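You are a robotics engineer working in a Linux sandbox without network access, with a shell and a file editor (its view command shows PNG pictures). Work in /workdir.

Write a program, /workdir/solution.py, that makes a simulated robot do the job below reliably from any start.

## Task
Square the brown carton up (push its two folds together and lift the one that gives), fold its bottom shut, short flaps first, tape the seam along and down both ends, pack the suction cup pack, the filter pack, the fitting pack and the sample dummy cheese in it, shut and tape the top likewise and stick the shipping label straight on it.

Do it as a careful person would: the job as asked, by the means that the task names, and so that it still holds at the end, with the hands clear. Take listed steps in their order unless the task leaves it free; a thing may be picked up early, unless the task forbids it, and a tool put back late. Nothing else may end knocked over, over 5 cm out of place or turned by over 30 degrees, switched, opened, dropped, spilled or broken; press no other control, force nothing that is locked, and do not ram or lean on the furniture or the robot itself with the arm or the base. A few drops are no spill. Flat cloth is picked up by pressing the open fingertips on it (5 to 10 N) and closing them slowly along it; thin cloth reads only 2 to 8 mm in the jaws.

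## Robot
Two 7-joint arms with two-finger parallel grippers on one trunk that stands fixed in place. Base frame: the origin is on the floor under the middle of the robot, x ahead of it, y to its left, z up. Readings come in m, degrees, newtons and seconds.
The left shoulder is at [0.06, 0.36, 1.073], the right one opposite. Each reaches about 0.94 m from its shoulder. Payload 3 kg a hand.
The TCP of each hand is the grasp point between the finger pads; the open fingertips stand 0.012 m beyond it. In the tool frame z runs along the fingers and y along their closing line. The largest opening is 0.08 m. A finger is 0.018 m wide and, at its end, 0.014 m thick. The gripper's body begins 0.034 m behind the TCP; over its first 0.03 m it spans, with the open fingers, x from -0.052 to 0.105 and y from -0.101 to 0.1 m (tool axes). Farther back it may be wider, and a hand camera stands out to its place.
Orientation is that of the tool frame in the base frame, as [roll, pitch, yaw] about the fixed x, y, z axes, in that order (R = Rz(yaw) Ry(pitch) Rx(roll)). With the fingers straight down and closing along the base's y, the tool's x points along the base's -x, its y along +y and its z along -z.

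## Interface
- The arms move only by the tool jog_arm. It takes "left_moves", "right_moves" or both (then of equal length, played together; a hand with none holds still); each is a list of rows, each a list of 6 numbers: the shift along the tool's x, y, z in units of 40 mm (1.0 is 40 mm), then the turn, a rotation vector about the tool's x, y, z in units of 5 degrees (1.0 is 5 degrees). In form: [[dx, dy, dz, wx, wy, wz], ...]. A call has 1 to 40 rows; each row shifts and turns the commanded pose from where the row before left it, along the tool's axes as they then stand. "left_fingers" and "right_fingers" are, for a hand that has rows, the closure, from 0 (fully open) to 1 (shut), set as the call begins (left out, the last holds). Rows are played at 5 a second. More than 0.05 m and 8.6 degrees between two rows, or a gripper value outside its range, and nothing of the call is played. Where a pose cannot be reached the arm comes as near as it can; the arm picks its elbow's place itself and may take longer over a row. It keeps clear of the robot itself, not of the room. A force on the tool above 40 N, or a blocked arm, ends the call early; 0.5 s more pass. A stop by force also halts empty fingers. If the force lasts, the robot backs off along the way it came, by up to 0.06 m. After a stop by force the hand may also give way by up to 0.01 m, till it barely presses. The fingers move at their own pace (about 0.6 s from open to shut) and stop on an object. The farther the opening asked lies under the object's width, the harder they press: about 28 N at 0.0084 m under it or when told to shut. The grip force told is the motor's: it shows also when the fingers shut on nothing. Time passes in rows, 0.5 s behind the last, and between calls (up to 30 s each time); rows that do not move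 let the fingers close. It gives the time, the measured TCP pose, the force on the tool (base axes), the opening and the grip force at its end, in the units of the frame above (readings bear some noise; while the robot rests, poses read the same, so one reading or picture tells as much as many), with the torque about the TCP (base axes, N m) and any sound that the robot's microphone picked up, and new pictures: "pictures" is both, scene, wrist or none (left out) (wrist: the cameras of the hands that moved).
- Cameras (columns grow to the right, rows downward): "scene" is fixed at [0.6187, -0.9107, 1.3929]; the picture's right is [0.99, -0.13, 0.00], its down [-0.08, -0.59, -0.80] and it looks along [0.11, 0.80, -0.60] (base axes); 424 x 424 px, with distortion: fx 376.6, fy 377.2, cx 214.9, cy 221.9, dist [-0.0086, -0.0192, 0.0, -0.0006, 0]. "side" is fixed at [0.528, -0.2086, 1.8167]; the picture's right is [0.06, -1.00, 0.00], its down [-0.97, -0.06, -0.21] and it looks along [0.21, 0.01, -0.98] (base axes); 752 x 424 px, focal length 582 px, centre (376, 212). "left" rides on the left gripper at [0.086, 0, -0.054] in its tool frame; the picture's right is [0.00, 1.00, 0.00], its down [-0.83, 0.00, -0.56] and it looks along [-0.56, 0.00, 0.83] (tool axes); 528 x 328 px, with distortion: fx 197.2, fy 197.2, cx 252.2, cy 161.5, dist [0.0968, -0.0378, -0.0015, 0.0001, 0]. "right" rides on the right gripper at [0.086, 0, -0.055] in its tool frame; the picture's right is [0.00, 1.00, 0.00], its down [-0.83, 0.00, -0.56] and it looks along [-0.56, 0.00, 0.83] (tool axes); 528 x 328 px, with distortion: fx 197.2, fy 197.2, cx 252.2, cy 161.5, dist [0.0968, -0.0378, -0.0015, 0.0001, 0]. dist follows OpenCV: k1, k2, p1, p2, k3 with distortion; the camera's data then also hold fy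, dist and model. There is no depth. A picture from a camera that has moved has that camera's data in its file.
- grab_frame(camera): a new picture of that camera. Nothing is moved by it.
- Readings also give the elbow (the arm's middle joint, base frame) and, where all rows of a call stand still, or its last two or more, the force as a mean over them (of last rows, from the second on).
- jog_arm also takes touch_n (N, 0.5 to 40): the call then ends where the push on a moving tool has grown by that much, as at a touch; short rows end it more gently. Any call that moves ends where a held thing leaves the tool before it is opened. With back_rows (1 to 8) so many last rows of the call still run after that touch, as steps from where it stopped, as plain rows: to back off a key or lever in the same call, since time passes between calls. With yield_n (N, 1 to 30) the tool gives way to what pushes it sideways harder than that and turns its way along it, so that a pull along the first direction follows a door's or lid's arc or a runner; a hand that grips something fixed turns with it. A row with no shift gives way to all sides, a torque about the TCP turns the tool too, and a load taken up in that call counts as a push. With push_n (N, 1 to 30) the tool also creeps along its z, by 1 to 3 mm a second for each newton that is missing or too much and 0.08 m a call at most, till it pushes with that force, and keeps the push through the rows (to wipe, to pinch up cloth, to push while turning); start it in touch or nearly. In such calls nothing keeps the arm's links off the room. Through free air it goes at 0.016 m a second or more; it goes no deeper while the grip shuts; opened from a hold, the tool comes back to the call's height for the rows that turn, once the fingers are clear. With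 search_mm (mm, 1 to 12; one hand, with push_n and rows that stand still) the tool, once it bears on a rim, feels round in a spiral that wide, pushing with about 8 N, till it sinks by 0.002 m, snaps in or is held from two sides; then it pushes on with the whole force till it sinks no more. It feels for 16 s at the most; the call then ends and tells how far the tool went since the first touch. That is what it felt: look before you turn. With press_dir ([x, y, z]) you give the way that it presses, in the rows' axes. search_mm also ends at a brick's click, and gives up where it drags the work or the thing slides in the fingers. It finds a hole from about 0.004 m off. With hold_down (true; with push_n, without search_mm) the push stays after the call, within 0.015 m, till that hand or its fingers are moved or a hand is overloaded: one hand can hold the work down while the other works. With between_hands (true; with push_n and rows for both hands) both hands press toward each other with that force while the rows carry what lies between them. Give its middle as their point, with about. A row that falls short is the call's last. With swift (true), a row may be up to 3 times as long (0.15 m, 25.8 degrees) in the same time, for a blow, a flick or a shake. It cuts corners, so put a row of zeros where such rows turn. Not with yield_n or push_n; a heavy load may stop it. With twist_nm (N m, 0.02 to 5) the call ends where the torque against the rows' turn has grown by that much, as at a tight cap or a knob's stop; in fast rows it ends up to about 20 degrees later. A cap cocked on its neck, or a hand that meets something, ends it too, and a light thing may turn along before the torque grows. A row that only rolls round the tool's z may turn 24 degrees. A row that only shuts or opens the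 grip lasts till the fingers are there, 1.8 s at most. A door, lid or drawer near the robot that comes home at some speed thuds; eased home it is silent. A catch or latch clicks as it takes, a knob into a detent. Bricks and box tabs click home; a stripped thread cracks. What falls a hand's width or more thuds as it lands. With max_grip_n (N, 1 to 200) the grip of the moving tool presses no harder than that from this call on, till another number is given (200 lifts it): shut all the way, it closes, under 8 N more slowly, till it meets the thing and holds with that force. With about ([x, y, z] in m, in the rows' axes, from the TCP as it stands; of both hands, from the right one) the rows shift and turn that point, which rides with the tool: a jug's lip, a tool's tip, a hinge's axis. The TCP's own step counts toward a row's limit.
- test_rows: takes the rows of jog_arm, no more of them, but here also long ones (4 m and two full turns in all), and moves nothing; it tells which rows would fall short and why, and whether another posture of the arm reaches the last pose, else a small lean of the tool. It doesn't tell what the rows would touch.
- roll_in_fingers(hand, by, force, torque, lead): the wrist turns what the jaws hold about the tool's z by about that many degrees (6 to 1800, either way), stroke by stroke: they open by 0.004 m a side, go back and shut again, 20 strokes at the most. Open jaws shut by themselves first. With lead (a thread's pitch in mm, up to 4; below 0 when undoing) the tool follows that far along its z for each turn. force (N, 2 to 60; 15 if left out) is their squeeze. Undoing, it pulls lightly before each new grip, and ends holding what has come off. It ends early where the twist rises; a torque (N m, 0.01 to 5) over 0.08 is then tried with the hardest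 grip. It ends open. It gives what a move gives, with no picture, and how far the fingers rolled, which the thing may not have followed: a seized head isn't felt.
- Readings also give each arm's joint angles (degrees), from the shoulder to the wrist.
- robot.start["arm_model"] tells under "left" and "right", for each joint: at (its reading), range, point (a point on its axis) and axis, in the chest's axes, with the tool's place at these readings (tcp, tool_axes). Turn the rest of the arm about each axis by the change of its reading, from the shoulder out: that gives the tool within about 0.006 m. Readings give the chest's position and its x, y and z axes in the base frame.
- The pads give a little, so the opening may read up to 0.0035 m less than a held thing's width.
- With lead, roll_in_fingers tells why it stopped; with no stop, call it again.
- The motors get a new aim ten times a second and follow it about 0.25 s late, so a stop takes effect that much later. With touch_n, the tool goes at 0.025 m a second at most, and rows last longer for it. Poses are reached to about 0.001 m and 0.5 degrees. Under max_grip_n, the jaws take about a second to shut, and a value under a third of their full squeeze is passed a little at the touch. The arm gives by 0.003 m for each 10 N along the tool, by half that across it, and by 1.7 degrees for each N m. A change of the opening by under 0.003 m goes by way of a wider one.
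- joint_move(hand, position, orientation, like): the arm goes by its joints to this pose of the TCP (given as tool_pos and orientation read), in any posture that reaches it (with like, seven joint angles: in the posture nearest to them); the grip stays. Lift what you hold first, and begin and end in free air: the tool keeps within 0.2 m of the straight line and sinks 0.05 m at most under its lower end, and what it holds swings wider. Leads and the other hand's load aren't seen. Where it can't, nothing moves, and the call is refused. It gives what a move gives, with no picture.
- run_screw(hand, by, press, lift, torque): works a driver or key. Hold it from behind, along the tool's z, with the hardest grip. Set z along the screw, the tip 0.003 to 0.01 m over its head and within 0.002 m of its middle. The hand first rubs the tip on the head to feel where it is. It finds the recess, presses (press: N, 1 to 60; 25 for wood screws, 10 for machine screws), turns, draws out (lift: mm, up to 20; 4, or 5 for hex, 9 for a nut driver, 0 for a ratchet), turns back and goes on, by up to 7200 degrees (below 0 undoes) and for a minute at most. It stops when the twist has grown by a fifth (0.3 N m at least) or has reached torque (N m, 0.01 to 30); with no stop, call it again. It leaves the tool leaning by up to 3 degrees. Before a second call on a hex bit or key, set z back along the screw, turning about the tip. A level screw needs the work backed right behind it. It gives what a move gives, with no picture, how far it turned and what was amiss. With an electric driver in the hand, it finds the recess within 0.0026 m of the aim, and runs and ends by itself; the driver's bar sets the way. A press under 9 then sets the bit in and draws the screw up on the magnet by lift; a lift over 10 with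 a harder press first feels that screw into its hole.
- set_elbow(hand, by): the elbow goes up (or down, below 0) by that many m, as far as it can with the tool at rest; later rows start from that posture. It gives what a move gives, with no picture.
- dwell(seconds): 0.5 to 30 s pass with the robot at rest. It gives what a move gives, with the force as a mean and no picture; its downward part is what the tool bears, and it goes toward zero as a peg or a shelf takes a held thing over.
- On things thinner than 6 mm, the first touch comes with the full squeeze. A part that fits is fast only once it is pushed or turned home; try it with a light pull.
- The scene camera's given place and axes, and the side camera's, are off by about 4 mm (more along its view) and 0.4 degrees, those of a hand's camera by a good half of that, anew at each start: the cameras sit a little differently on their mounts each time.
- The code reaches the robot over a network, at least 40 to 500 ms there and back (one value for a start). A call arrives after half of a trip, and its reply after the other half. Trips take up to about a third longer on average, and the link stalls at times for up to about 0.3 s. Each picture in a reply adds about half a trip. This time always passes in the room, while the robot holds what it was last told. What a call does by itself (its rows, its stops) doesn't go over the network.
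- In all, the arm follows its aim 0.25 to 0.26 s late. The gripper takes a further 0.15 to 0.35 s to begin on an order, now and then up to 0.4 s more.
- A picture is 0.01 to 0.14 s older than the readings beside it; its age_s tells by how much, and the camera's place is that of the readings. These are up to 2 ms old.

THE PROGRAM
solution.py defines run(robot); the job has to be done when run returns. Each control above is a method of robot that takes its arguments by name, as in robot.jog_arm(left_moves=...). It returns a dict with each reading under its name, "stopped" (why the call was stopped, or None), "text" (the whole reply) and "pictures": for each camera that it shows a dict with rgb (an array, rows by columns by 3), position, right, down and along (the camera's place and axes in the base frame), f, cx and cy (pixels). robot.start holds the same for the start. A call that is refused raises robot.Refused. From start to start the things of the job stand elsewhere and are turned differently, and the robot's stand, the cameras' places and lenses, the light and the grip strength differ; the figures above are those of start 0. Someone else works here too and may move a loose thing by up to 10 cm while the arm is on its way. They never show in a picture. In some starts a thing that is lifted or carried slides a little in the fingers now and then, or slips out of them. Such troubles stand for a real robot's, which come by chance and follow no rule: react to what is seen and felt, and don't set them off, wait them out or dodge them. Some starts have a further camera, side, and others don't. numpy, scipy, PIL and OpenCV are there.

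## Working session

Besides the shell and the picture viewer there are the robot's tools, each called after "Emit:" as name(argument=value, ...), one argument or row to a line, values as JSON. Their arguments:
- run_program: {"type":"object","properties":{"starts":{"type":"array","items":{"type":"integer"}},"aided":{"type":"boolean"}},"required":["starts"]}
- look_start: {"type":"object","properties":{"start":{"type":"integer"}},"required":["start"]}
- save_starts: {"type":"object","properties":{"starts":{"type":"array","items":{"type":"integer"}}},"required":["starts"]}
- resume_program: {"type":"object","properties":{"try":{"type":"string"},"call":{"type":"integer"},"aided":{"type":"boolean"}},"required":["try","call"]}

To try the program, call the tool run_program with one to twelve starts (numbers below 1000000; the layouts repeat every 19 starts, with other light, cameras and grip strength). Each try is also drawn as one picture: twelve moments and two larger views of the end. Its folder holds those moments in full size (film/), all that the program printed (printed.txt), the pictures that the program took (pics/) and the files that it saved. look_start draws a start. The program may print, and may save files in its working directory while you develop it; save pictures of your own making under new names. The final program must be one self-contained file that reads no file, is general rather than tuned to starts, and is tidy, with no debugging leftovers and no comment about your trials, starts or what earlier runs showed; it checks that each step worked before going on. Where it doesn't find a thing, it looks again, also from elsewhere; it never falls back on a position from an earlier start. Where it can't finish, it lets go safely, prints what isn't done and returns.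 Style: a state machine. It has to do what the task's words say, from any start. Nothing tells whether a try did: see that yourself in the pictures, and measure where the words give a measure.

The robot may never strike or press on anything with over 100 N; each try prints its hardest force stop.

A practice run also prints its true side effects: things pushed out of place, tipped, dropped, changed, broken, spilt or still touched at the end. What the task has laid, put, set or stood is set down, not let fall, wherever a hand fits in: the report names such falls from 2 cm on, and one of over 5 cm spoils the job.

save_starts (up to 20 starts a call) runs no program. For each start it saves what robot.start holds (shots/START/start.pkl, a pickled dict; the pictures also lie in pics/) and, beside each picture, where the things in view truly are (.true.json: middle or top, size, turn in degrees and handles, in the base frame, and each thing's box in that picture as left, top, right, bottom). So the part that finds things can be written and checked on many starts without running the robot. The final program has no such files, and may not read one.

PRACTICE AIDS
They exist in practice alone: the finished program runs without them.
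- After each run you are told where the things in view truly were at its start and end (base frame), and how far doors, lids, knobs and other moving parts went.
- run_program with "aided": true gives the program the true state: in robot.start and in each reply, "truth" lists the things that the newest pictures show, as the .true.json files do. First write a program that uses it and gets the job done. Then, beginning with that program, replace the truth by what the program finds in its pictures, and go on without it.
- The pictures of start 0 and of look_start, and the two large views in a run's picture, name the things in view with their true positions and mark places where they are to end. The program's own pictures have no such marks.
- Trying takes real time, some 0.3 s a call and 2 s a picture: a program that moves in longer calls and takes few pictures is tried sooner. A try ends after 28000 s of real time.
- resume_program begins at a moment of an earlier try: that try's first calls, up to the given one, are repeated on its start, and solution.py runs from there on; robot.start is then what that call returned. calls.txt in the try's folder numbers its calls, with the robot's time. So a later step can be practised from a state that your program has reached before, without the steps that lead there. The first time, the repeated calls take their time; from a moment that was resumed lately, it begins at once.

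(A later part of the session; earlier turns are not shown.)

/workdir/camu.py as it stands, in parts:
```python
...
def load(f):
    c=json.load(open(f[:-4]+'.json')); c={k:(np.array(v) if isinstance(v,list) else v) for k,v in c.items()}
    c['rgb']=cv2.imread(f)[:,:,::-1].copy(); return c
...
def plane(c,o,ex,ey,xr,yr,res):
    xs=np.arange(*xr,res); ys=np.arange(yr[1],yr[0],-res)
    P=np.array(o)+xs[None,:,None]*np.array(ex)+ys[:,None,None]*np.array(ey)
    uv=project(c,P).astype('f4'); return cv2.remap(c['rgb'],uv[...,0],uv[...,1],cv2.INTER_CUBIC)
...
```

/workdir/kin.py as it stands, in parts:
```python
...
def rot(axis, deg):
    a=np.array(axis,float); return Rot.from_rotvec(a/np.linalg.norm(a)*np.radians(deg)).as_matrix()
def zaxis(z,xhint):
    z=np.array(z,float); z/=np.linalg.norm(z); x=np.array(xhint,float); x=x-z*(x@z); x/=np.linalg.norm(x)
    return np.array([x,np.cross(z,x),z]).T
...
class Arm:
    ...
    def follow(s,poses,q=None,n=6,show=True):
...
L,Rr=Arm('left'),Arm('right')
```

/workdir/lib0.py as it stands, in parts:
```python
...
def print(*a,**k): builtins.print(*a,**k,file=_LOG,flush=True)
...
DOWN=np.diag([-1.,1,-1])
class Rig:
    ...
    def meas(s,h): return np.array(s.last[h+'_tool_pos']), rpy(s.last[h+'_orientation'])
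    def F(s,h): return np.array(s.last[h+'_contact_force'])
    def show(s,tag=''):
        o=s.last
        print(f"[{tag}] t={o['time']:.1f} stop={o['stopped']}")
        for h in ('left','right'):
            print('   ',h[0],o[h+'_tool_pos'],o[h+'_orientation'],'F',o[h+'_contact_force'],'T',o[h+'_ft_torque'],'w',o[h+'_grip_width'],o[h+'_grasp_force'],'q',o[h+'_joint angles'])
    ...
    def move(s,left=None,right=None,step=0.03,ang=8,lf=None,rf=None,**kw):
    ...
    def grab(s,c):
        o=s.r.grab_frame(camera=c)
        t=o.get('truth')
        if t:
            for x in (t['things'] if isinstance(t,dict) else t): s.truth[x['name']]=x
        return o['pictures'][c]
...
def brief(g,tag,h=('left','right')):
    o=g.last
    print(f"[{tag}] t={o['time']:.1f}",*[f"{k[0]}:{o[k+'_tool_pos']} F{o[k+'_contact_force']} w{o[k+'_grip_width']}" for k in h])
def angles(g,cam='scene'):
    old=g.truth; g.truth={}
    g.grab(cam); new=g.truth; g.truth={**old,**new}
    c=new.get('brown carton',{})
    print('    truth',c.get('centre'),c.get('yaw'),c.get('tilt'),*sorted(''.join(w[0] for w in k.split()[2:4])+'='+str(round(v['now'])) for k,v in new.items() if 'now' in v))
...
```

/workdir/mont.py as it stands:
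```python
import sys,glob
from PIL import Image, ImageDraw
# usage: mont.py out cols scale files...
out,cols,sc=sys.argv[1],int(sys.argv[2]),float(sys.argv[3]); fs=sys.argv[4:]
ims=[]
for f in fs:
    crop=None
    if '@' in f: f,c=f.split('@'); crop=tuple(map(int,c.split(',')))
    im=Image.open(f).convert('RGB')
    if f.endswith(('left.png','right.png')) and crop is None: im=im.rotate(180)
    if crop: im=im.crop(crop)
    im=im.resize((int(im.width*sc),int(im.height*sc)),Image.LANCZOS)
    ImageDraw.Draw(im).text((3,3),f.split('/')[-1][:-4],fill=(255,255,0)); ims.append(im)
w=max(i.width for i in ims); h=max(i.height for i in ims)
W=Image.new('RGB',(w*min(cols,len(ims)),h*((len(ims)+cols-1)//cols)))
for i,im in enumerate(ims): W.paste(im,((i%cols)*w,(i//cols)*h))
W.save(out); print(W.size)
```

```bash
cd /workdir; cat > layouts.py <<'E'
import json,glob,numpy as np,cv2
def truth(s):
    d={}
    for f in sorted(glob.glob(f'shots/{s}/pics/*.true.json')):
        t=json.load(open(f))
        for x in (t['things'] if isinstance(t,dict) else t): d[x['name']]=x
    return d
if __name__=='__main__':
    S=300; W,H=390,190
    im=np.full((H*5,W*4,3),255,np.uint8)
    for s in range(19):
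        d=truth(s); ox,oy=(s%4)*W,(s//4)*H
        px=lambda p:(int(ox+(0.42-p[1])*S),int(oy+(1.05-p[0])*S))
        def rect(c,yaw,a0,a1,b0,b1,col):
            u=np.array([np.cos(np.radians(yaw)),np.sin(np.radians(yaw))]); v=np.array([-u[1],u[0]]); c=np.array(c[:2])
            cv2.polylines(im,[np.array([px(c+a*u+b*v) for a,b in((a0,b0),(a1,b0),(a1,b1),(a0,b1))])],True,col,1)
        for x in np.arange(.5,1.01,.1): cv2.line(im,px((x,.4)),px((x,-.85)),(225,225,225),1)
        for y in np.arange(-.8,.41,.1): cv2.line(im,px((.45,y)),px((1.03,y)),(225,225,225) if abs(y)>.01 else (150,150,150),1)
        c=d['brown carton']; rect(c['centre'],c['yaw'],-.105,.255,-.124,.124,(30,90,160)); rect(c['centre'],c['yaw'],-.105,.105,-.048,.048,(30,90,160))
        for n,col in(('suction cup pack',(0,150,0)),('filter pack',(200,0,0)),('fitting pack',(0,130,255)),('sample dummy cheese',(120,120,120)),('shipping label',(0,0,0))):
            if n in d: x=d[n]; rect(x['centre'],x['yaw'],-x['size'][0]/2,x['size'][0]/2,-x['size'][1]/2,x['size'][1]/2,col)
        if 'blue tape gun' in d:
            g=d['blue tape gun']; h=g['handles'][0]; rect(h,g['yaw'],-.06,.067,-.011,.011,(255,0,0)); rect(h,g['yaw'],.073,.183,-.028,.082,(255,0,0)); rect(h,g['yaw'],.18,.247,-.045,-.009,(255,0,0))
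            print(s,c['centre'][:2],c['yaw'],'gun',h,g['yaw'])
        else: print(s,c['centre'][:2],c['yaw'])
        cv2.putText(im,str(s),(ox+3,oy+15),0,.5,(0,0,255))
        cv2.ellipse(im,px((.06,.36)),(240,240),0,-60,-10,(200,0,200),1)
    cv2.imwrite('v/a.png',im)
E
python3 layouts.py
```

```text
0 [0.667, -0.21] -76.0
1 [0.696, -0.245] -85.0
2 [0.665, -0.135] -91.0
3 [0.727, -0.324] -89.0
4 [0.765, -0.155] -90.0
5 [0.792, -0.293] -117.0
6 [0.665, -0.257] -95.0
7 [0.704, -0.207] -58.0
8 [0.665, -0.262] -52.0
9 [0.695, -0.123] -72.0 gun [0.672, -0.529, 0.769] 17.0
10 [0.691, -0.274] -76.0
11 [0.686, -0.232] -72.0
12 [0.642, -0.248] -76.0
13 [0.671, -0.153] -91.0
14 [0.771, -0.292] -80.0
15 [0.764, -0.225] -88.0Traceback (most recent call last):
  File "/workdir/layouts.py", line 19, in <module>
    c=d['brown carton']; rect(c['centre'],c['yaw'],-.105,.255,-.124,.124,(30,90,160)); rect(c['centre'],c['yaw'],-.105,.105,-.048,.048,(30,90,160))
      ~^^^^^^^^^^^^^^^^
KeyError: 'brown carton'
```

View /workdir/v/a.png

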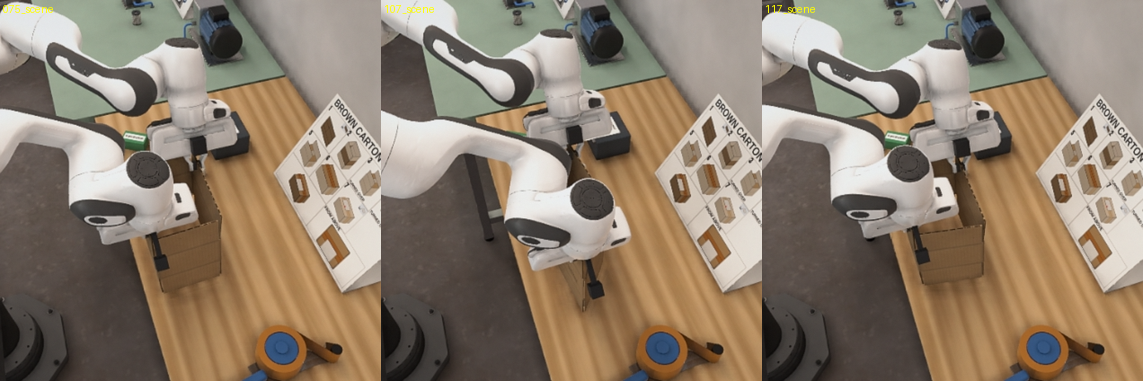

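```bash
cd /workdir; cat > layouts.py <<'E'
import json,glob,numpy as np,cv2
from camu import *
def truth(s):
    d={}
    for f in sorted(glob.glob(f'shots/{s}/pics/*.true.json')):
        t=json.load(open(f))
        for x in (t['things'] if isinstance(t,dict) else t): d[x['name']]=x
    return d
if __name__=='__main__':
    res=.0033; T=[]
    for s in range(19):
        c=load(glob.glob(f'shots/{s}/pics/*side.png')[0])
        im=plane(c,[0,0,.75],[0,-1,0],[1,0,0],(-.4,.85),(.45,1.05),res)[:,:,::-1].copy()
        px=lambda p:(int((.4-p[1])/res),int((1.05-p[0])/res))
        for x in np.arange(.5,1.01,.1):
            for y in np.arange(-.8,.41,.1): cv2.circle(im,px((x,y)),1,(0,255,255) if abs(y)>.01 else (0,0,255),-1)
        cv2.ellipse(im,px((.06,.36)),(int(.8/res),)*2,0,-70,-10,(200,0,200),1)
        cv2.putText(im,str(s),(3,15),0,.6,(0,0,255),2); T.append(im)
    T.append(T[0]*0)
    cv2.imwrite('v/a.png',np.vstack([np.hstack(T[i:i+4]) for i in range(0,20,4)]))
E
python3 layouts.py
```

```text
(no output)
```

View /workdir/v/a.png

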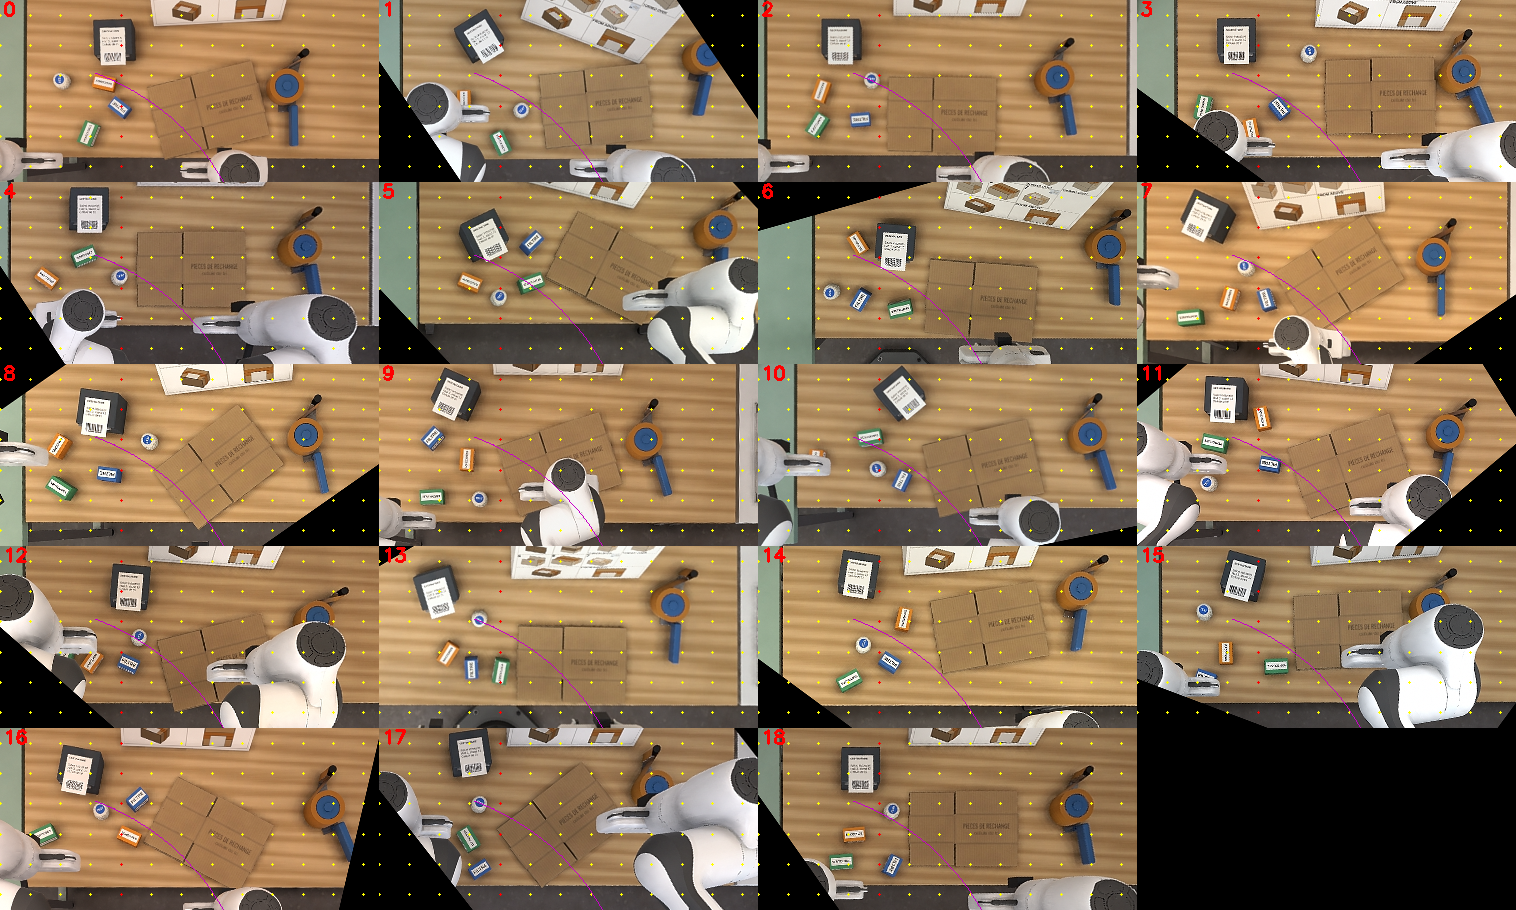

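```bash
cd /workdir
cat > e1.py <<'E'
def run(robot):
    g=Rig(robot); angles(g); g.show()
    l,r=g.cmd['left'],g.cmd['right']
    r=(r[0]+[.002,-.026,0],r[1])
    g.move(left=(l[0]-.006*Z,l[1]),right=(r[0]-.008*Z,r[1]),step=.005); angles(g)
    r=g.cmd['right']
    g.move(right=[r]*4,rf=.5); angles(g)
    g.move(right=(r[0]+.06*Z,r[1])); angles(g)
    robot.dwell(seconds=20); angles(g)
    f=g.truth['brown carton front bottom flap']; print(f)
    h=np.array(f['pivot']); c=np.array(f['centre']); h[1]=c[1]-.03
    def tip(a,r=.055,off=0.008):
        t=np.radians(a); return h+r*np.array([-np.sin(t),0,np.cos(t)])+off*np.array([np.cos(t),0,np.sin(t)])+.006*Z
    g.move(right=[(tip(-20)+.07*Z,DOWN),(tip(-20),DOWN)],rf=1)
    for a in (30,60,90,120):
        g.move(right=[(tip(b),DOWN) for b in range(-10,a+1,10)]+[(tip(a),DOWN)]*5); print('push',a,g.F('right'),end=''); angles(g)
        g.move(right=[(tip(b),DOWN) for b in range(a,-11,-10)]); print('free',end=''); angles(g)
    g.move(right=[(tip(b),DOWN) for b in range(-10,121,10)]); robot.dwell(seconds=30)
    g.move(right=[(tip(b),DOWN) for b in range(120,-11,-10)]); print('free after hold',end=''); angles(g)
    robot.dwell(seconds=30);print('later',end=''); angles(g)
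E
cat lib0.py e1.py > solution.py
```

```text
(no output)
```

Emit:
resume_program(
  try="011_start2",
  call=105,
  aided=true,
)

```text
start 2: the program ran to its end; ended at 314 s after 32 calls; force stops 0; side effects: sp carton back bottom is still touched; picture: runs/012_start2/film.png
truly, at the start (base frame, m): brown carton middle [0.665, -0.135, 0.742], turned -91.0 degrees; suction cup pack middle [0.629, 0.198, 0.758], turned 148.0 degrees; brown carton inside top [0.623, -0.134, 0.818], turned -91.0 degrees; filter pack middle [0.646, 0.057, 0.76], turned 95.0 degrees; fitting pack middle [0.74, 0.186, 0.754], turned 160.0 degrees; sample dummy cheese middle [0.776, 0.021, 0.758], turned -95.0 degrees; shipping label middle [0.87, 0.115, 0.815], turned -90.0 degrees; brown carton back bottom flap middle [0.576, -0.283, 0.751], turned to 0.0 degrees (shut 90.0, open 0.0); brown carton right bottom flap middle [0.579, -0.313, 0.744], turned to -0.0 degrees (shut 90.0, open 0.0); brown carton front bottom flap middle [0.579, -0.133, 0.742], turned to 0.0 degrees (shut 90.0, open 0.0); brown carton left bottom flap middle [0.584, -0.103, 0.748], turned to 0.0 degrees (shut 90.0, open 0.0); brown carton back wall middle [0.662, -0.285, 0.751], turned to 178.0 degrees (shut 90.0, open 0.0); brown carton right wall middle [0.662, -0.315, 0.744], turned to 2.0 degrees (shut 90.0, open 0.0); brown carton left wall middle [0.666, -0.105, 0.748], turned to 2.0 degrees (shut 90.0, open 0.0); brown carton back top flap middle [0.749, -0.287, 0.751], turned to 0.0 degrees (shut 90.0, open 0.0); brown carton right top flap middle [0.744, -0.317, 0.744], turned to -0.0 degrees (shut 90.0, open 0.0)
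truly, at the end (base frame, m): brown carton middle [0.564, -0.236, 0.868], turned -90.0 degrees; suction cup pack middle [0.629, 0.198, 0.758], turned 148.0 degrees; brown carton inside top [0.638, -0.238, 0.915], turned -90.0 degrees; filter pack middle [0.646, 0.057, 0.76], turned 95.0 degrees; fitting pack middle [0.74, 0.186, 0.754], turned 160.0 degrees; sample dummy cheese middle [0.776, 0.021, 0.758], turned -95.0 degrees; shipping label middle [0.87, 0.115, 0.815], turned -90.0 degrees; brown carton back bottom flap middle [0.714, -0.244, 0.964], turned to -3.4 degrees (shut 90.0, open 0.0); brown carton front bottom flap middle [0.525, -0.238, 0.928], turned to -68.2 degrees (shut 90.0, open 0.0); brown carton left bottom flap middle [0.636, -0.134, 0.959], turned to -1.3 degrees (shut 90.0, open 0.0); brown carton right bottom flap middle [0.635, -0.349, 0.951], turned to -1.3 degrees (shut 90.0, open 0.0); brown carton back wall middle [0.717, -0.241, 0.877], turned to 91.6 degrees (shut 90.0, open 0.0); brown carton left wall middle [0.641, -0.132, 0.877], turned to 88.4 degrees (shut 90.0, open 0.0); brown carton right wall middle [0.641, -0.345, 0.868], turned to 88.4 degrees (shut 90.0, open 0.0); brown carton front top flap middle [0.569, -0.233, 0.781], turned to -1.0 degrees (shut 90.0, open 0.0); brown carton back top flap middle [0.723, -0.237, 0.791], turned to 0.0 degrees (shut 90.0, open 0.0)
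truly, parts that move: brown carton back bottom flap turns from 90 (shut) to 0 (open) degrees: 0 at the start, -6.4 to 0.9 on the way, -3.4 at the end; brown carton right bottom flap turns from 90 (shut) to 0 (open) degrees: -0 at the start, -3.8 to -0 on the way, -1.3 at the end; brown carton front bottom flap turns from 90 (shut) to 0 (open) degrees: 0 at the start, -113.8 to 4.5 on the way, -68.2 at the end; brown carton left bottom flap turns from 90 (shut) to 0 (open) degrees: 0 at the start, -1.5 to 0 on the way, -1.3 at the end; brown carton back wall turns from 90 (shut) to 0 (open) degrees: 178 at the start, 45 to 178 on the way, 91.6 at the end; brown carton right wall turns from 90 (shut) to 0 (open) degrees: 2 at the start, 2 to 135 on the way, 88.4 at the end; brown carton left wall turns from 90 (shut) to 0 (open) degrees: 2 at the start, 2 to 135 on the way, 88.4 at the end; brown carton back top flap turns from 90 (shut) to 0 (open) degrees: 0 at the start, 0 to 0.1 on the way, 0 at the end
```

```bash
cd /workdir; cut -c1-200 runs/012_start2/log.txt
```

```text
    truth [0.566, -0.214, 0.876] -90.0 87 bb=-3 bt=0 bw=100 fb=3 ft=1 lb=-2 lw=80 rb=-2 rt=0 rw=80
[] t=184.3 stop=None
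    l [0.7139, -0.1735, 0.9939] [179.9, 22.1, 89.8] F [0.0, -0.2, -1.3] T [0.09, -0.08, 0.02] w 0.0032 28.0 q [28.1, 64.4, 21.2, 35.4, -1.2, 68.6, -54.6]
    r [0.5628, -0.2942, 0.9798] [-180.0, 15.1, -90.0] F [-0.9, 0.7, 0.4] T [-0.05, 0.0, 0.01] w 0.0032 28.4 q [19.8, 0.0, -16.1, 133.7, 20.8, 47.2, -100.5]
    truth [0.566, -0.24, 0.869] -89.0 87 bb=-2 bt=0 bw=91 fb=3 ft=1 lb=-2 lw=89 rb=-1 rt=0 rw=89
    truth [0.563, -0.238, 0.87] -90.0 87 bb=-2 bt=0 bw=91 fb=1 ft=1 lb=-2 lw=89 rb=-1 rt=0 rw=89
    truth [0.563, -0.238, 0.87] -90.0 87 bb=-2 bt=0 bw=91 fb=1 ft=1 lb=-2 lt=-1 lw=89 rb=-1 rw=89
    truth [0.563, -0.238, 0.87] -90.0 87 bb=-2 bt=0 bw=91 fb=1 ft=1 lb=-1 lt=-1 lw=89 rb=-1 rw=89
{'name': 'brown carton front bottom flap', 'centre': [0.56, -0.242, 0.956], 'handles': [[0.559, -0.209, 0.987]], 'moves': 'turns', 'axis': [0.0, 1.0, 0.05], 'pivot': [0.561, -0.24, 0.918], 'now': 1.1,
push 30 [ 6.7  0.3 -0.8]    truth [0.553, -0.238, 0.868] -94.0 86 bb=-6 bt=0 bw=87 fb=-14 ft=1 lb=-1 lt=-1 lw=93 rb=-1 rt=0 rw=93
free    truth [0.563, -0.238, 0.868] -90.0 87 bb=-3 bt=0 bw=90 fb=-1 ft=1 lb=-1 lt=-1 lw=90 rb=-1 rt=0 rw=90
push 60 [5.6 1.6 2.8]    truth [0.554, -0.24, 0.868] -93.0 86 bb=-6 bt=0 bw=87 fb=-46 ft=0 lb=-1 lt=-1 lw=93 rb=-1 rw=93
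free    truth [0.563, -0.238, 0.868] -90.0 87 bb=-3 bt=0 bw=90 fb=-22 ft=0 lb=-1 lt=-1 lw=90 rb=-1 rt=0 rw=90
push 90 [3.2 2.1 5.2]    truth [0.559, -0.24, 0.867] -91.0 86 bb=-5 bt=0 bw=89 fb=-80 ft=0 lb=-1 lt=-1 lw=91 rb=-1 rw=91
free    truth [0.564, -0.238, 0.868] -90.0 87 bb=-3 bt=0 bw=90 fb=-42 ft=0 lb=-1 lt=-1 lw=90 rb=-1 rt=0 rw=90
push 120 [0.2 1.7 6.1]    truth [0.563, -0.239, 0.867] -91.0 86 bb=-5 bt=0 bw=90 fb=-113 ft=-1 lb=-1 lw=90 rb=-1 rt=0 rw=90
free    truth [0.564, -0.237, 0.868] -90.0 87 bb=-3 bt=0 bw=91 fb=-62 ft=-1 lb=-1 lt=-1 lw=89 rb=-1 rt=0 rw=89
free after hold    truth [0.564, -0.236, 0.868] -90.0 86 bb=-3 bt=0 bw=92 fb=-68 ft=-1 lb=-1 lt=-1 lw=88 rb=-1 rt=0 rw=88
later    truth [0.564, -0.236, 0.868] -90.0 86 bb=-3 bt=0 bw=92 fb=-68 ft=-1 lb=-1 lt=-1 lw=88 rb=-1 rt=0 rw=88
```

```bash
cd /workdir
cat > k1.py <<'E'
from kin import *
import sys
def gun(P,t,lam,tilt,camfront,ga=.035):
    l=np.radians(lam); a=-Z*np.cos(l)-t*np.sin(l); b=-t*np.cos(l)+Z*np.sin(l); c=np.cross(a,b)
    return hand(P-.235*a+.033*b,a,c,tilt,camfront,ga)
def hand(H,a,c,tilt,camfront,ga=.035):
    k=np.radians(tilt); return H+ga*a,zaxis(-c*np.cos(k)+a*np.sin(k),a if camfront else -a)
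for camfront in (0,1):
  for yaw in (-20,0,20):
    for top in (.84,.912):
        t=rot(Z,yaw)@-X; C=np.array([.69,-.18,top]); a=rot(Z,15)@X
        H=np.array([.67,-.62,.769]); p0=hand(H,a,Z,33,camfront)
        P=[(np.array([.5,-.4,1.]),rot(Z,90*camfront)@DOWN),(p0[0]+.1*Z,p0[1]),p0,(p0[0]+.25*Z,p0[1]),
           gun(C-.14*t+.05*Z,t,0,33,camfront),gun(C-.117*t-.05*Z,t,0,33,camfront),gun(C+.012*Z,t,0,33,camfront),gun(C+.105*t+.012*Z,t,45,33,camfront),gun(C+.117*t-.05*Z,t,45,33,camfront),gun(C+.117*t-.05*Z,t,20,33,camfront)]
        o=Rr.follow(P,show=(yaw==0 and top<.9),n=4)
        print(camfront,yaw,top,'err',np.round([x[1] for x in o],3),'margin',np.round([x[2] for x in o]))
E
python3 k1.py
```

```text
0 -20 0.84 err [0. 0. 0. 0. 0. 0. 0. 0. 0. 0.] margin [29. 33. 47. 51. 38. 41. 51. 16.  9. 18.]
0 -20 0.912 err [0. 0. 0. 0. 0. 0. 0. 0. 0. 0.] margin [29. 33. 47. 51. 30. 34. 44. 26. 19. 23.]
   [ 0.5 -0.4  1. ] q [ -3 -13  -3 144  -1  49  -5] err 0.000 margin 29 j 4 elbow [ 0.07 -0.36  1.4 ]
   [ 0.704 -0.611  0.869] q [-27  34   6 108  56  19 -87] err 0.000 margin 33 j 6 elbow [ 0.28 -0.46  1.29]
   [ 0.704 -0.611  0.769] q [ -28   47    9  101   67   14 -101] err 0.000 margin 47 j 6 elbow [ 0.32 -0.48  1.23]
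   [ 0.704 -0.611  1.019] q [-16  18  -8 109  44  33 -71] err 0.000 margin 51 j 4 elbow [ 0.23 -0.42  1.35]
   [ 0.863 -0.18   1.09 ] q [-3 62 11 33 47 84 88] err 0.010 margin 27 j 4 elbow [ 0.38 -0.36  1.15]
   [ 0.84 -0.18  0.99] q [ 3 56 -3 55 61 78 73] err 0.000 margin 36 j 2 elbow [ 0.37 -0.35  1.18]
   [ 0.723 -0.18   1.052] q [ 11  26 -10  95  66  75  63] err 0.000 margin 50 j 7 elbow [ 0.27 -0.33  1.32]
   [ 0.467 -0.18   1.017] q [ 19 -18  -8 158 102  48  -8] err 0.000 margin 16 j 4 elbow [ 0.04 -0.38  1.4 ]
   [ 0.455 -0.18   0.955] q [ 25  -9 -15 160 109  51 -21] err 0.000 margin 14 j 4 elbow [ 0.09 -0.37  1.4 ]
   [ 0.536 -0.18   0.989] q [ 25  -1 -17 142  83  54  24] err 0.000 margin 19 j 4 elbow [ 0.14 -0.35  1.39]
0 0 0.84 err [0.   0.   0.   0.   0.01 0.   0.   0.   0.   0.  ] margin [29. 33. 47. 51. 27. 36. 50. 16. 14. 19.]
0 0 0.912 err [0.    0.    0.    0.    0.027 0.    0.    0.    0.    0.   ] margin [29. 33. 47. 51. 26. 31. 44. 17. 14. 18.]
0 20 0.84 err [0.    0.    0.    0.    0.081 0.035 0.692 1.752 1.629 1.694] margin [29. 33. 47. 51. 17. 16.  0.  0.  0.  0.]
0 20 0.912 err [0.    0.    0.    0.    0.109 0.043 0.693 1.945 1.508 1.518] margin [29. 33. 47. 51. 13. 13.  0.  0.  0.  0.]
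1 -20 0.84 err [0.    0.    0.    0.    0.    0.    0.    0.141 0.237 0.   ] margin [29. 23. 26. 24. 40. 43. 50.  0.  0.  4.]
1 -20 0.912 err [0.    0.    0.    0.    0.    0.    0.    0.032 0.137 0.   ] margin [29. 23. 26. 24. 41. 46. 54.  0.  0.  7.]
   [ 0.5 -0.4  1. ] q [  7 -13 -12 144  -3  49 -93] err 0.000 margin 29 j 4 elbow [ 0.07 -0.38  1.4 ]
   [ 0.704 -0.611  0.869] q [ -81   62   60  107  -64   23 -186] err 0.000 margin 23 j 7 elbow [ 0.18 -0.64  1.18]
   [ 0.704 -0.611  0.769] q [ -76   73   53  101  -74   18 -183] err 0.000 margin 26 j 7 elbow [ 0.2  -0.65  1.12]
   [ 0.704 -0.611  1.019] q [ -92   66   84  107  -65   45 -185] err 0.000 margin 24 j 7 elbow [ 0.13 -0.65  1.2 ]
   [ 0.863 -0.18   1.09 ] q [-14  71  58  30   2  81 -82] err 0.008 margin 24 j 4 elbow [ 0.38 -0.37  1.13]
   [ 0.84 -0.18  0.99] q [-19  62  42  57  23  67 -97] err 0.000 margin 32 j 2 elbow [ 0.37 -0.41  1.17]
   [ 0.723 -0.18   1.052] q [ -36   34   48   97   39   58 -105] err 0.000 margin 45 j 2 elbow [ 0.28 -0.44  1.3 ]
   [ 0.467 -0.18   1.017] q [ -49  -34   57  160  111   76 -180] err 0.000 margin 14 j 4 elbow [ 0.02 -0.21  1.36]
   [ 0.455 -0.18   0.955] q [ -65  -40   77  163  122   86 -186] err 0.000 margin 11 j 4 elbow [ 0.05 -0.15  1.33]
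   [ 0.536 -0.18   0.989] q [ -82  -26   85  142   96   78 -156] err 0.000 margin 16 j 4 elbow [ 0.12 -0.22  1.36]
1 0 0.84 err [0.    0.    0.    0.    0.008 0.    0.    0.    0.    0.   ] margin [29. 23. 26. 24. 24. 32. 45. 14. 11. 16.]
1 0 0.912 err [0.    0.    0.    0.    0.027 0.    0.    0.    0.    0.   ] margin [29. 23. 26. 24. 30. 36. 48. 16. 12. 17.]
1 20 0.84 err [0.    0.    0.    0.    0.079 0.034 0.728 1.715 2.065 0.823] margin [29. 23. 26. 24. 17. 17.  0.  0.  0.  0.]
1 20 0.912 err [0.    0.    0.    0.    0.101 0.043 0.678 1.497 1.293 1.502] margin [29. 23. 26. 24. 12. 12.  0.  0.  0.  0.]
```

```bash
cd /workdir; cat > e1.py <<'E'
def gun(P,t,lam,tilt=33,ga=.035):
    l=np.radians(lam); a=-Z*np.cos(l)-t*np.sin(l); b=-t*np.cos(l)+Z*np.sin(l); c=np.cross(a,b)
    return hand(P-.235*a+.033*b,a,c,tilt,ga)
def hand(H,a,c,tilt=33,ga=.035):
    k=np.radians(tilt); return H+ga*a,zaxis(-c*np.cos(k)+a*np.sin(k),-a)
def run(robot):
    g=Rig(robot)
    g.move(right=(np.array([.66,-.6,.98]),DOWN)); g.grab('right')
    G=g.truth['blue tape gun']; print(G); H=np.array(G['handles'][0]); a=rot(Z,G['yaw'])@X
    p,R=hand(H,a,Z,20)
    g.move(right=[(p+.08*Z,R),(p,R)],rf=.2); g.show('at')
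    g.move(right=[(p,R)]*5,rf=1); brief(g,'grip')
    g.move(right=[(p+.03*Z,R),(p+.12*Z,R)],step=.01); g.show('lift'); g.grab('scene'); print(g.truth['blue tape gun'])
    t=-X; P=np.array([.76,-.25,.753+.012])
    RL=zaxis(-Z*np.cos(.7)-Y*np.sin(.7),Y)
    g.move(left=[(np.array([.66,-.06,.85]),RL),(np.array([.66,-.06,.775]),RL)],right=[(p+.25*Z,R),gun(P+.05*Z,t,30)],lf=1,step=.02,ang=5); g.show('up')
    g.move(left=[g.cmd['left']]*12,push_n=10,press_dir=list(RL.T@-Z),hold_down=True); g.show('hold')
    g.grab('left'); g.grab('scene'); print(g.truth['blue tape gun'])
    g.move(right=gun(P-.02*Z,t,30),touch_n=3,step=.004); g.show('touch')
    g.grab('left'); g.grab('scene'); print(g.truth['blue tape gun'])
E
cat lib0.py e1.py > solution.py
```

```text
(no output)
```

Emit:
run_program(
  starts=[2],
  aided=true,
)

```text
start 2: the program ran to its end; ended at 32 s after 14 calls; force stops 0; side effects: sp gun is still touched; sp filter is still touched; picture: runs/013_start2/film.png
truly, at the start (base frame, m): brown carton middle [0.665, -0.135, 0.742], turned -91.0 degrees; suction cup pack middle [0.629, 0.198, 0.758], turned 148.0 degrees; brown carton inside top [0.623, -0.134, 0.818], turned -91.0 degrees; filter pack middle [0.646, 0.057, 0.76], turned 95.0 degrees; fitting pack middle [0.74, 0.186, 0.754], turned 160.0 degrees; sample dummy cheese middle [0.776, 0.021, 0.758], turned -95.0 degrees; shipping label middle [0.87, 0.115, 0.815], turned -90.0 degrees; brown carton back bottom flap middle [0.576, -0.283, 0.751], turned to 0.0 degrees (shut 90.0, open 0.0); brown carton right bottom flap middle [0.579, -0.313, 0.744], turned to -0.0 degrees (shut 90.0, open 0.0); brown carton front bottom flap middle [0.579, -0.133, 0.742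], turned to 0.0 degrees (shut 90.0, open 0.0); brown carton left bottom flap middle [0.584, -0.103, 0.748], turned to 0.0 degrees (shut 90.0, open 0.0); brown carton back wall middle [0.662, -0.285, 0.751], turned to 178.0 degrees (shut 90.0, open 0.0); brown carton right wall middle [0.662, -0.315, 0.744], turned to 2.0 degrees (shut 90.0, open 0.0); brown carton left wall middle [0.666, -0.105, 0.748], turned to 2.0 degrees (shut 90.0, open 0.0); brown carton back top flap middle [0.749, -0.287, 0.751], turned to 0.0 degrees (shut 90.0, open 0.0); brown carton right top flap middle [0.744, -0.317, 0.744], turned to -0.0 degrees (shut 90.0, open 0.0)
truly, at the end (base frame, m): brown carton middle [0.665, -0.135, 0.742], turned -91.0 degrees; suction cup pack middle [0.629, 0.198, 0.758], turned 148.0 degrees; brown carton inside top [0.623, -0.134, 0.819], turned -91.0 degrees; filter pack middle [0.646, 0.057, 0.76], turned 95.0 degrees; fitting pack middle [0.74, 0.186, 0.754], turned 160.0 degrees; sample dummy cheese middle [0.776, 0.021, 0.758], turned -95.0 degrees; shipping label middle [0.87, 0.115, 0.815], turned -90.0 degrees; brown carton left wall middle [0.666, -0.105, 0.748], turned to 2.0 degrees (shut 90.0, open 0.0); blue tape gun middle [0.734, -0.249, 0.912], turned 3.0 degrees; brown carton left bottom flap middle [0.584, -0.103, 0.748], turned to 0.0 degrees (shut 90.0, open 0.0); brown carton left top flap middle [0.748, -0.107, 0.748], turned to 0.0 degrees (shut 90.0, open 0.0); brown carton front bottom flap middle [0.579, -0.133, 0.742], turned to 0.0 degrees (shut 90.0, open 0.0); brown carton front top flap middle [0.752, -0.137, 0.742], turned to 0.0 degrees (shut 90.0, open 0.0); brown carton back wall middle [0.662, -0.285, 0.751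], turned to 178.0 degrees (shut 90.0, open 0.0); brown carton back top flap middle [0.749, -0.287, 0.75], turned to 0.5 degrees (shut 90.0, open 0.0); brown carton right wall middle [0.662, -0.315, 0.744], turned to 2.0 degrees (shut 90.0, open 0.0)
truly, parts that move: brown carton back bottom flap turns from 90 (shut) to 0 (open) degrees: 0 at the start, 0 to 0 on the way, 0 at the end; brown carton right bottom flap turns from 90 (shut) to 0 (open) degrees: -0 at the start, -0 to -0 on the way, -0 at the end; brown carton front bottom flap turns from 90 (shut) to 0 (open) degrees: 0 at the start, 0 to 0 on the way, 0 at the end; brown carton left bottom flap turns from 90 (shut) to 0 (open) degrees: 0 at the start, 0 to 0 on the way, 0 at the end; brown carton back wall turns from 90 (shut) to 0 (open) degrees: 178 at the start, 178 to 178 on the way, 178 at the end; brown carton right wall turns from 90 (shut) to 0 (open) degrees: 2 at the start, 2 to 2 on the way, 2 at the end; brown carton left wall turns from 90 (shut) to 0 (open) degrees: 2 at the start, 2 to 2 on the way, 2 at the end; brown carton back top flap turns from 90 (shut) to 0 (open) degrees: 0 at the start, 0 to 0.5 on the way, 0.5 at the end
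```

```bash
cd /workdir; grep -v '^    l' runs/013_start2/log.txt | cut -c1-250; ls runs/013_start2/pics | grep png; python3 mont.py v/a.png 2 1.6 $(ls runs/013_start2/pics/*.png | tail -4)
```

```text
{'name': 'blue tape gun', 'centre': [0.744, -0.586, 0.769], 'size': [0.307, 0.125, 0.058], 'yaw': 10.0, 'tilt': 0, 'foot_top_z': [0.74, 0.798], 'handles': [[0.655, -0.62, 0.769]]}
[at] t=6.3 stop=None
    r [0.6876, -0.6144, 0.7686] [-180.0, 19.9, -170.0] F [0.0, 0.0, 0.9] T [-0.02, -0.04, -0.02] w 0.064 0.0 q [-28.2, 44.7, 7.2, 106.2, 24.9, 13.9, -57.3]
[grip] t=8.9 l:[0.5156, 0.2424, 1.0539] F[-0.4, 0.0, -0.9] w0.0799 r:[0.6875, -0.6144, 0.7684] F[-1.0, -0.4, -0.2] w0.0219
[lift] t=12.0 stop=None
    r [0.6885, -0.6127, 0.8889] [-180.0, 19.9, -170.0] F [-0.2, 0.3, -4.2] T [-0.11, 0.32, -0.02] w 0.0219 28.1 q [-25.9, 29.6, 3.8, 110.6, 21.6, 24.4, -51.4]
{'name': 'blue tape gun', 'centre': [0.743, -0.585, 0.876], 'size': [0.307, 0.125, 0.058], 'yaw': 10.0, 'tilt': 12, 'foot_top_z': [0.815, 0.937], 'handles': [[0.656, -0.618, 0.896]]}
[up] t=23.0 stop=None
    r [0.6885, -0.2494, 1.0052] [133.4, -46.7, 127.4] F [0.2, -0.4, -4.8] T [-0.01, 0.29, 0.02] w 0.0219 28.2 q [-15.5, 18.3, 14.8, 115.3, 74.6, 56.5, 20.8]
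[hold] t=26.2 stop=None
    r [0.6893, -0.2496, 1.0047] [133.5, -46.7, 127.4] F [-0.5, -0.3, -3.5] T [0.02, 0.23, -0.01] w 0.0219 27.9 q [-15.5, 18.4, 14.8, 115.3, 74.6, 56.5, 20.8]
{'name': 'blue tape gun', 'centre': [0.734, -0.248, 0.961], 'size': [0.307, 0.125, 0.058], 'yaw': 3.0, 'tilt': 91, 'foot_top_z': [0.796, 1.125], 'handles': [[0.673, -0.251, 1.033]]}
STOP stopped in row 15 (right hand): the force on the tool changed by as much as was asked; the
[touch] t=30.7 stop=stopped in row 15 (right hand): the force on the tool changed by as much as was asked; the commanded pose now lies on the row's line, as far along as the tool got
    r [0.689, -0.25, 0.9557] [133.3, -46.5, 127.5] F [-0.5, 0.5, -2.5] T [-0.04, 0.13, -0.02] w 0.0219 28.3 q [-15.2, 23.4, 14.9, 115.1, 76.7, 54.5, 15.3]
{'name': 'blue tape gun', 'centre': [0.734, -0.249, 0.912], 'size': [0.307, 0.125, 0.058], 'yaw': 3.0, 'tilt': 91, 'foot_top_z': [0.747, 1.077], 'handles': [[0.673, -0.251, 0.984]]}
000_left.png
000_right.png
000_scene.png
000_side.png
002_right.png
008_scene.png
013_left.png
015_scene.png
017_left.png
018_scene.png
(1688, 1356)
```

View /workdir/v/a.png

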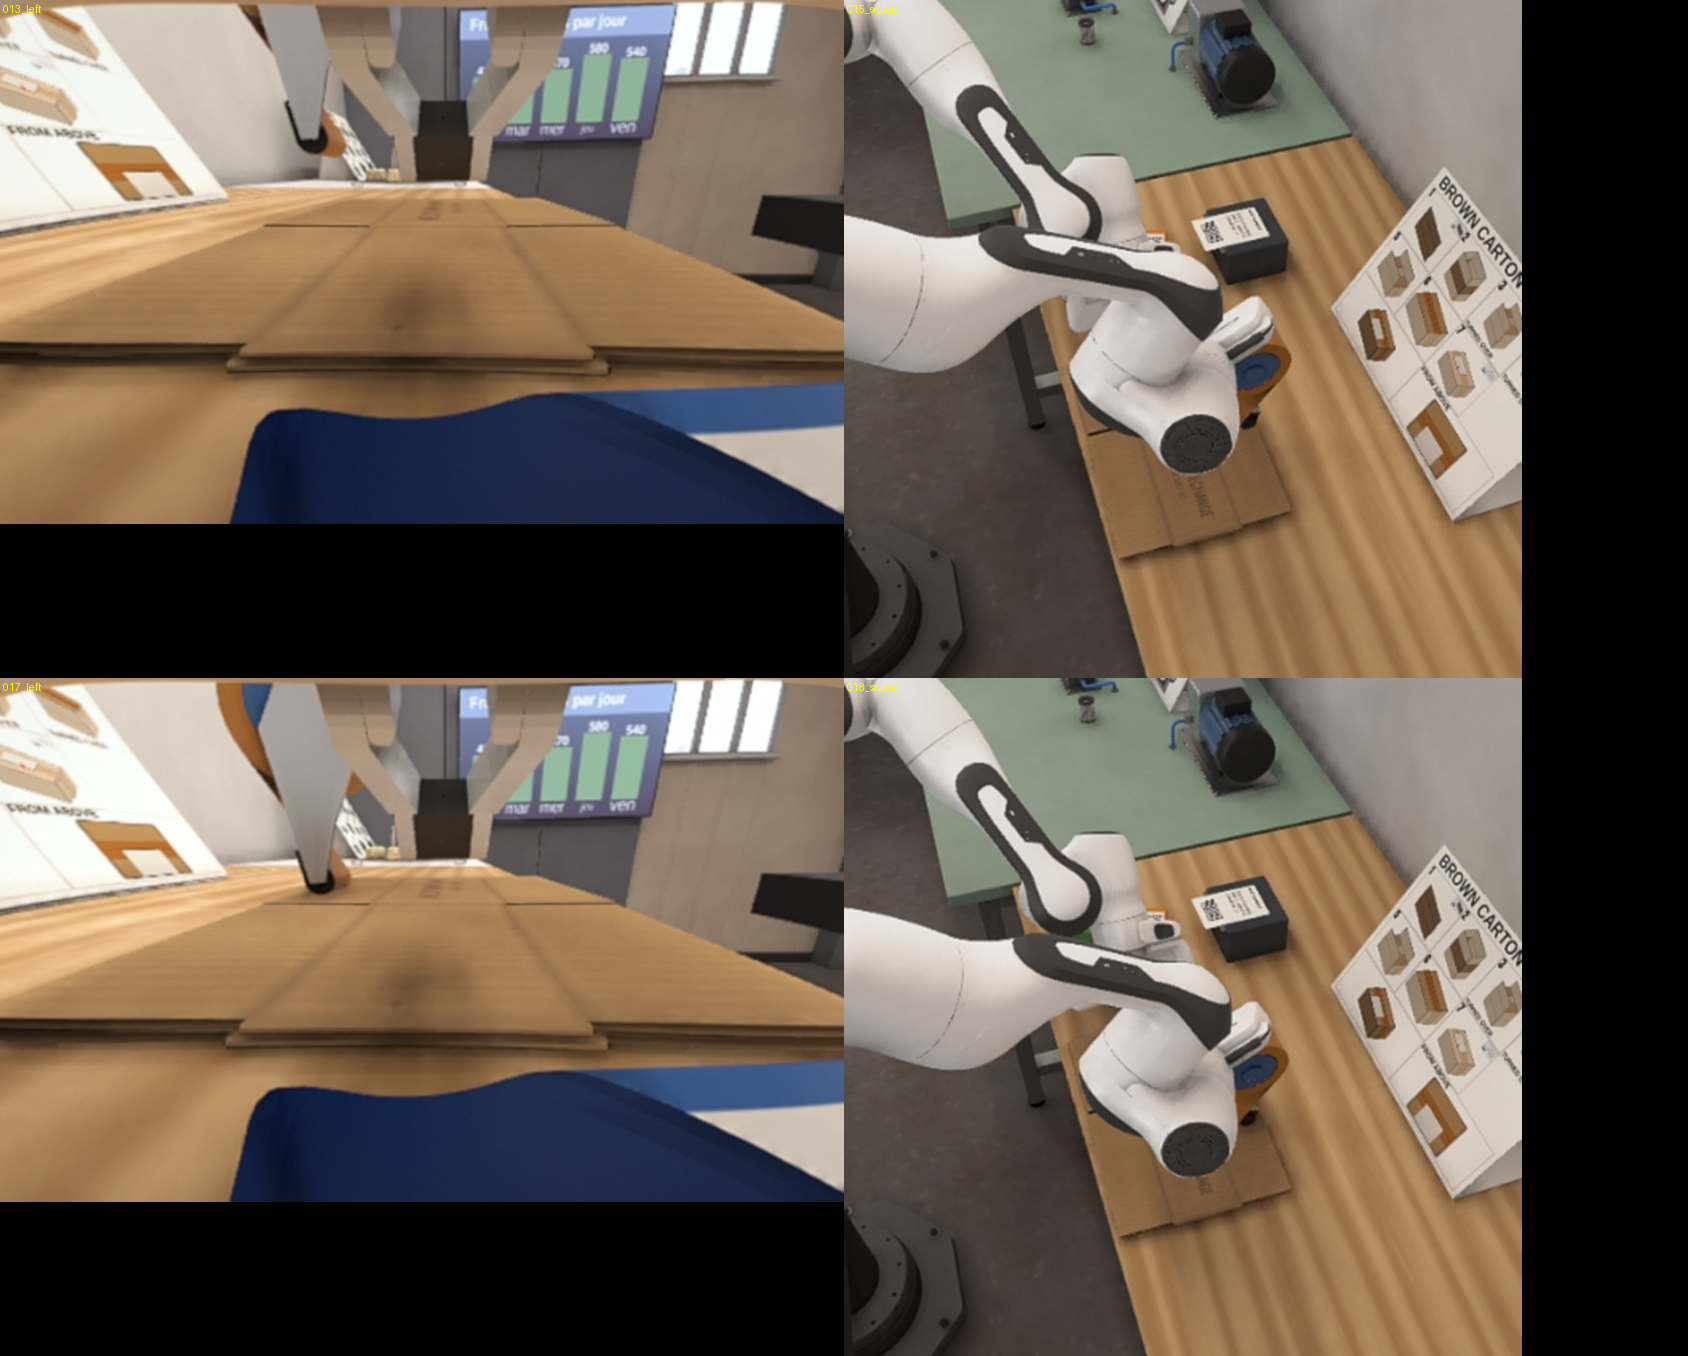

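```bash
cd /workdir; tail -4 runs/013_start2/calls.txt; cat > e0.py <<'E'
def gun(P,t,lam,tilt=33,ga=.035):
    l=np.radians(lam); a=-Z*np.cos(l)-t*np.sin(l); b=-t*np.cos(l)+Z*np.sin(l); c=np.cross(a,b)
    return hand(P-.235*a+.033*b,a,c,tilt,ga)
def hand(H,a,c,tilt=33,ga=.035):
    k=np.radians(tilt); return H+ga*a,zaxis(-c*np.cos(k)+a*np.sin(k),-a)
def rb(g,tag,h='right'):
    o=g.last; print(f"[{tag}] {o[h+'_tool_pos']} F{o[h+'_contact_force']} T{o[h+'_ft_torque']} w{o[h+'_grip_width']} Fl{o['left_contact_force']}")
E
cat > e1.py <<'E'
def run(robot):
    g=Rig(robot); t=-X; P=np.array([.76,-.25,.753+.012])
    RL=zaxis(-Z*np.cos(.25)-Y*np.sin(.25),Y)
    g.move(left=[(np.array([.6,-.1,.83]),RL),(np.array([.6,-.12,.769]),RL)],lf=1)
    g.move(left=[g.cmd['left']]*8,push_n=10,press_dir=list(RL.T@-Z),hold_down=True); rb(g,'hold','left')
    p,R=g.meas('right')
    def go(d,tag): 
        g.move(right=[(p+d,R)]*4,step=.005); rb(g,tag)
    for k in (1,2,3): go(-.001*k*Z,'down')
    for k in (1,2,3,4,6): go(-.003*Z+.01*k*t,'roll')
    g.grab('left'); g.grab('scene')
    for k in (0,1,2): go((.002+.01*k)*Z+.06*t,'lift')
    g.grab('left'); g.grab('scene')
E
cat lib0.py e0.py e1.py > solution.py
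```

```text
11 26.8 s grab_frame
12 30.7 s jog_arm
13 30.9 s grab_frame
14 31.5 s grab_frame
```

Emit:
resume_program(
  try="013_start2",
  call=12,
  aided=true,
)

```text
start 2: the program ran to its end; ended at 55 s after 17 calls; force stops 0; side effects: sp carton left bottom is still touched; sp gun is still touched; picture: runs/014_start2/film.png
truly, at the start (base frame, m): brown carton middle [0.665, -0.135, 0.742], turned -91.0 degrees; suction cup pack middle [0.629, 0.198, 0.758], turned 148.0 degrees; brown carton inside top [0.623, -0.134, 0.818], turned -91.0 degrees; filter pack middle [0.646, 0.057, 0.76], turned 95.0 degrees; fitting pack middle [0.74, 0.186, 0.754], turned 160.0 degrees; sample dummy cheese middle [0.776, 0.021, 0.758], turned -95.0 degrees; shipping label middle [0.87, 0.115, 0.815], turned -90.0 degrees; brown carton back bottom flap middle [0.576, -0.283, 0.751], turned to 0.0 degrees (shut 90.0, open 0.0); brown carton right bottom flap middle [0.579, -0.313, 0.744], turned to -0.0 degrees (shut 90.0, open 0.0); brown carton front bottom flap middle [0.579, -0.133, 0.742], turned to 0.0 degrees (shut 90.0, open 0.0); brown carton left bottom flap middle [0.584, -0.103, 0.748], turned to 0.0 degrees (shut 90.0, open 0.0); brown carton back wall middle [0.662, -0.285, 0.751], turned to 178.0 degrees (shut 90.0, open 0.0); brown carton right wall middle [0.662, -0.315, 0.744], turned to 2.0 degrees (shut 90.0, open 0.0); brown carton left wall middle [0.666, -0.105, 0.748], turned to 2.0 degrees (shut 90.0, open 0.0); brown carton back top flap middle [0.749, -0.287, 0.751], turned to 0.0 degrees (shut 90.0, open 0.0); brown carton right top flap middle [0.744, -0.317, 0.744], turned to -0.0 degrees (shut 90.0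, open 0.0)
truly, at the end (base frame, m): brown carton middle [0.666, -0.135, 0.742], turned -91.0 degrees; suction cup pack middle [0.629, 0.198, 0.758], turned 148.0 degrees; brown carton inside top [0.623, -0.134, 0.818], turned -91.0 degrees; filter pack middle [0.645, 0.057, 0.76], turned 94.0 degrees; fitting pack middle [0.74, 0.186, 0.754], turned 160.0 degrees; sample dummy cheese middle [0.776, 0.021, 0.758], turned -95.0 degrees; shipping label middle [0.87, 0.115, 0.815], turned -90.0 degrees; brown carton left bottom flap middle [0.584, -0.103, 0.748], turned to 0.3 degrees (shut 90.0, open 0.0); brown carton front bottom flap middle [0.579, -0.133, 0.742], turned to 0.0 degrees (shut 90.0, open 0.0); brown carton left wall middle [0.666, -0.105, 0.748], turned to 2.0 degrees (shut 90.0, open 0.0); blue tape gun middle [0.674, -0.242, 0.934], turned 13.0 degrees; brown carton left top flap middle [0.749, -0.107, 0.748], turned to 0.0 degrees (shut 90.0, open 0.0); brown carton front top flap middle [0.752, -0.137, 0.742], turned to 0.0 degrees (shut 90.0, open 0.0); brown carton back bottom flap middle [0.576, -0.283, 0.751], turned to 0.0 degrees (shut 90.0, open 0.0); brown carton back wall middle [0.663, -0.285, 0.751], turned to 178.0 degrees (shut 90.0, open 0.0); brown carton right bottom flap middle [0.58, -0.314, 0.744], turned to -0.0 degrees (shut 90.0, open 0.0)
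truly, parts that move: brown carton back bottom flap turns from 90 (shut) to 0 (open) degrees: 0 at the start, 0 to 0 on the way, 0 at the end; brown carton right bottom flap turns from 90 (shut) to 0 (open) degrees: -0 at the start, -0 to -0 on the way, -0 at the end; brown carton front bottom flap turns from 90 (shut) to 0 (open) degrees: 0 at the start, 0 to 0 on the way, 0 at the end; brown carton left bottom flap turns from 90 (shut) to 0 (open) degrees: 0 at the start, 0 to 0.3 on the way, 0.3 at the end; brown carton back wall turns from 90 (shut) to 0 (open) degrees: 178 at the start, 178 to 178 on the way, 178 at the end; brown carton right wall turns from 90 (shut) to 0 (open) degrees: 2 at the start, 2 to 2 on the way, 2 at the end; brown carton left wall turns from 90 (shut) to 0 (open) degrees: 2 at the start, 2 to 2 on the way, 2 at the end; brown carton back top flap turns from 90 (shut) to 0 (open) degrees: 0 at the start, 0 to 0.5 on the way, 0.5 at the end
```

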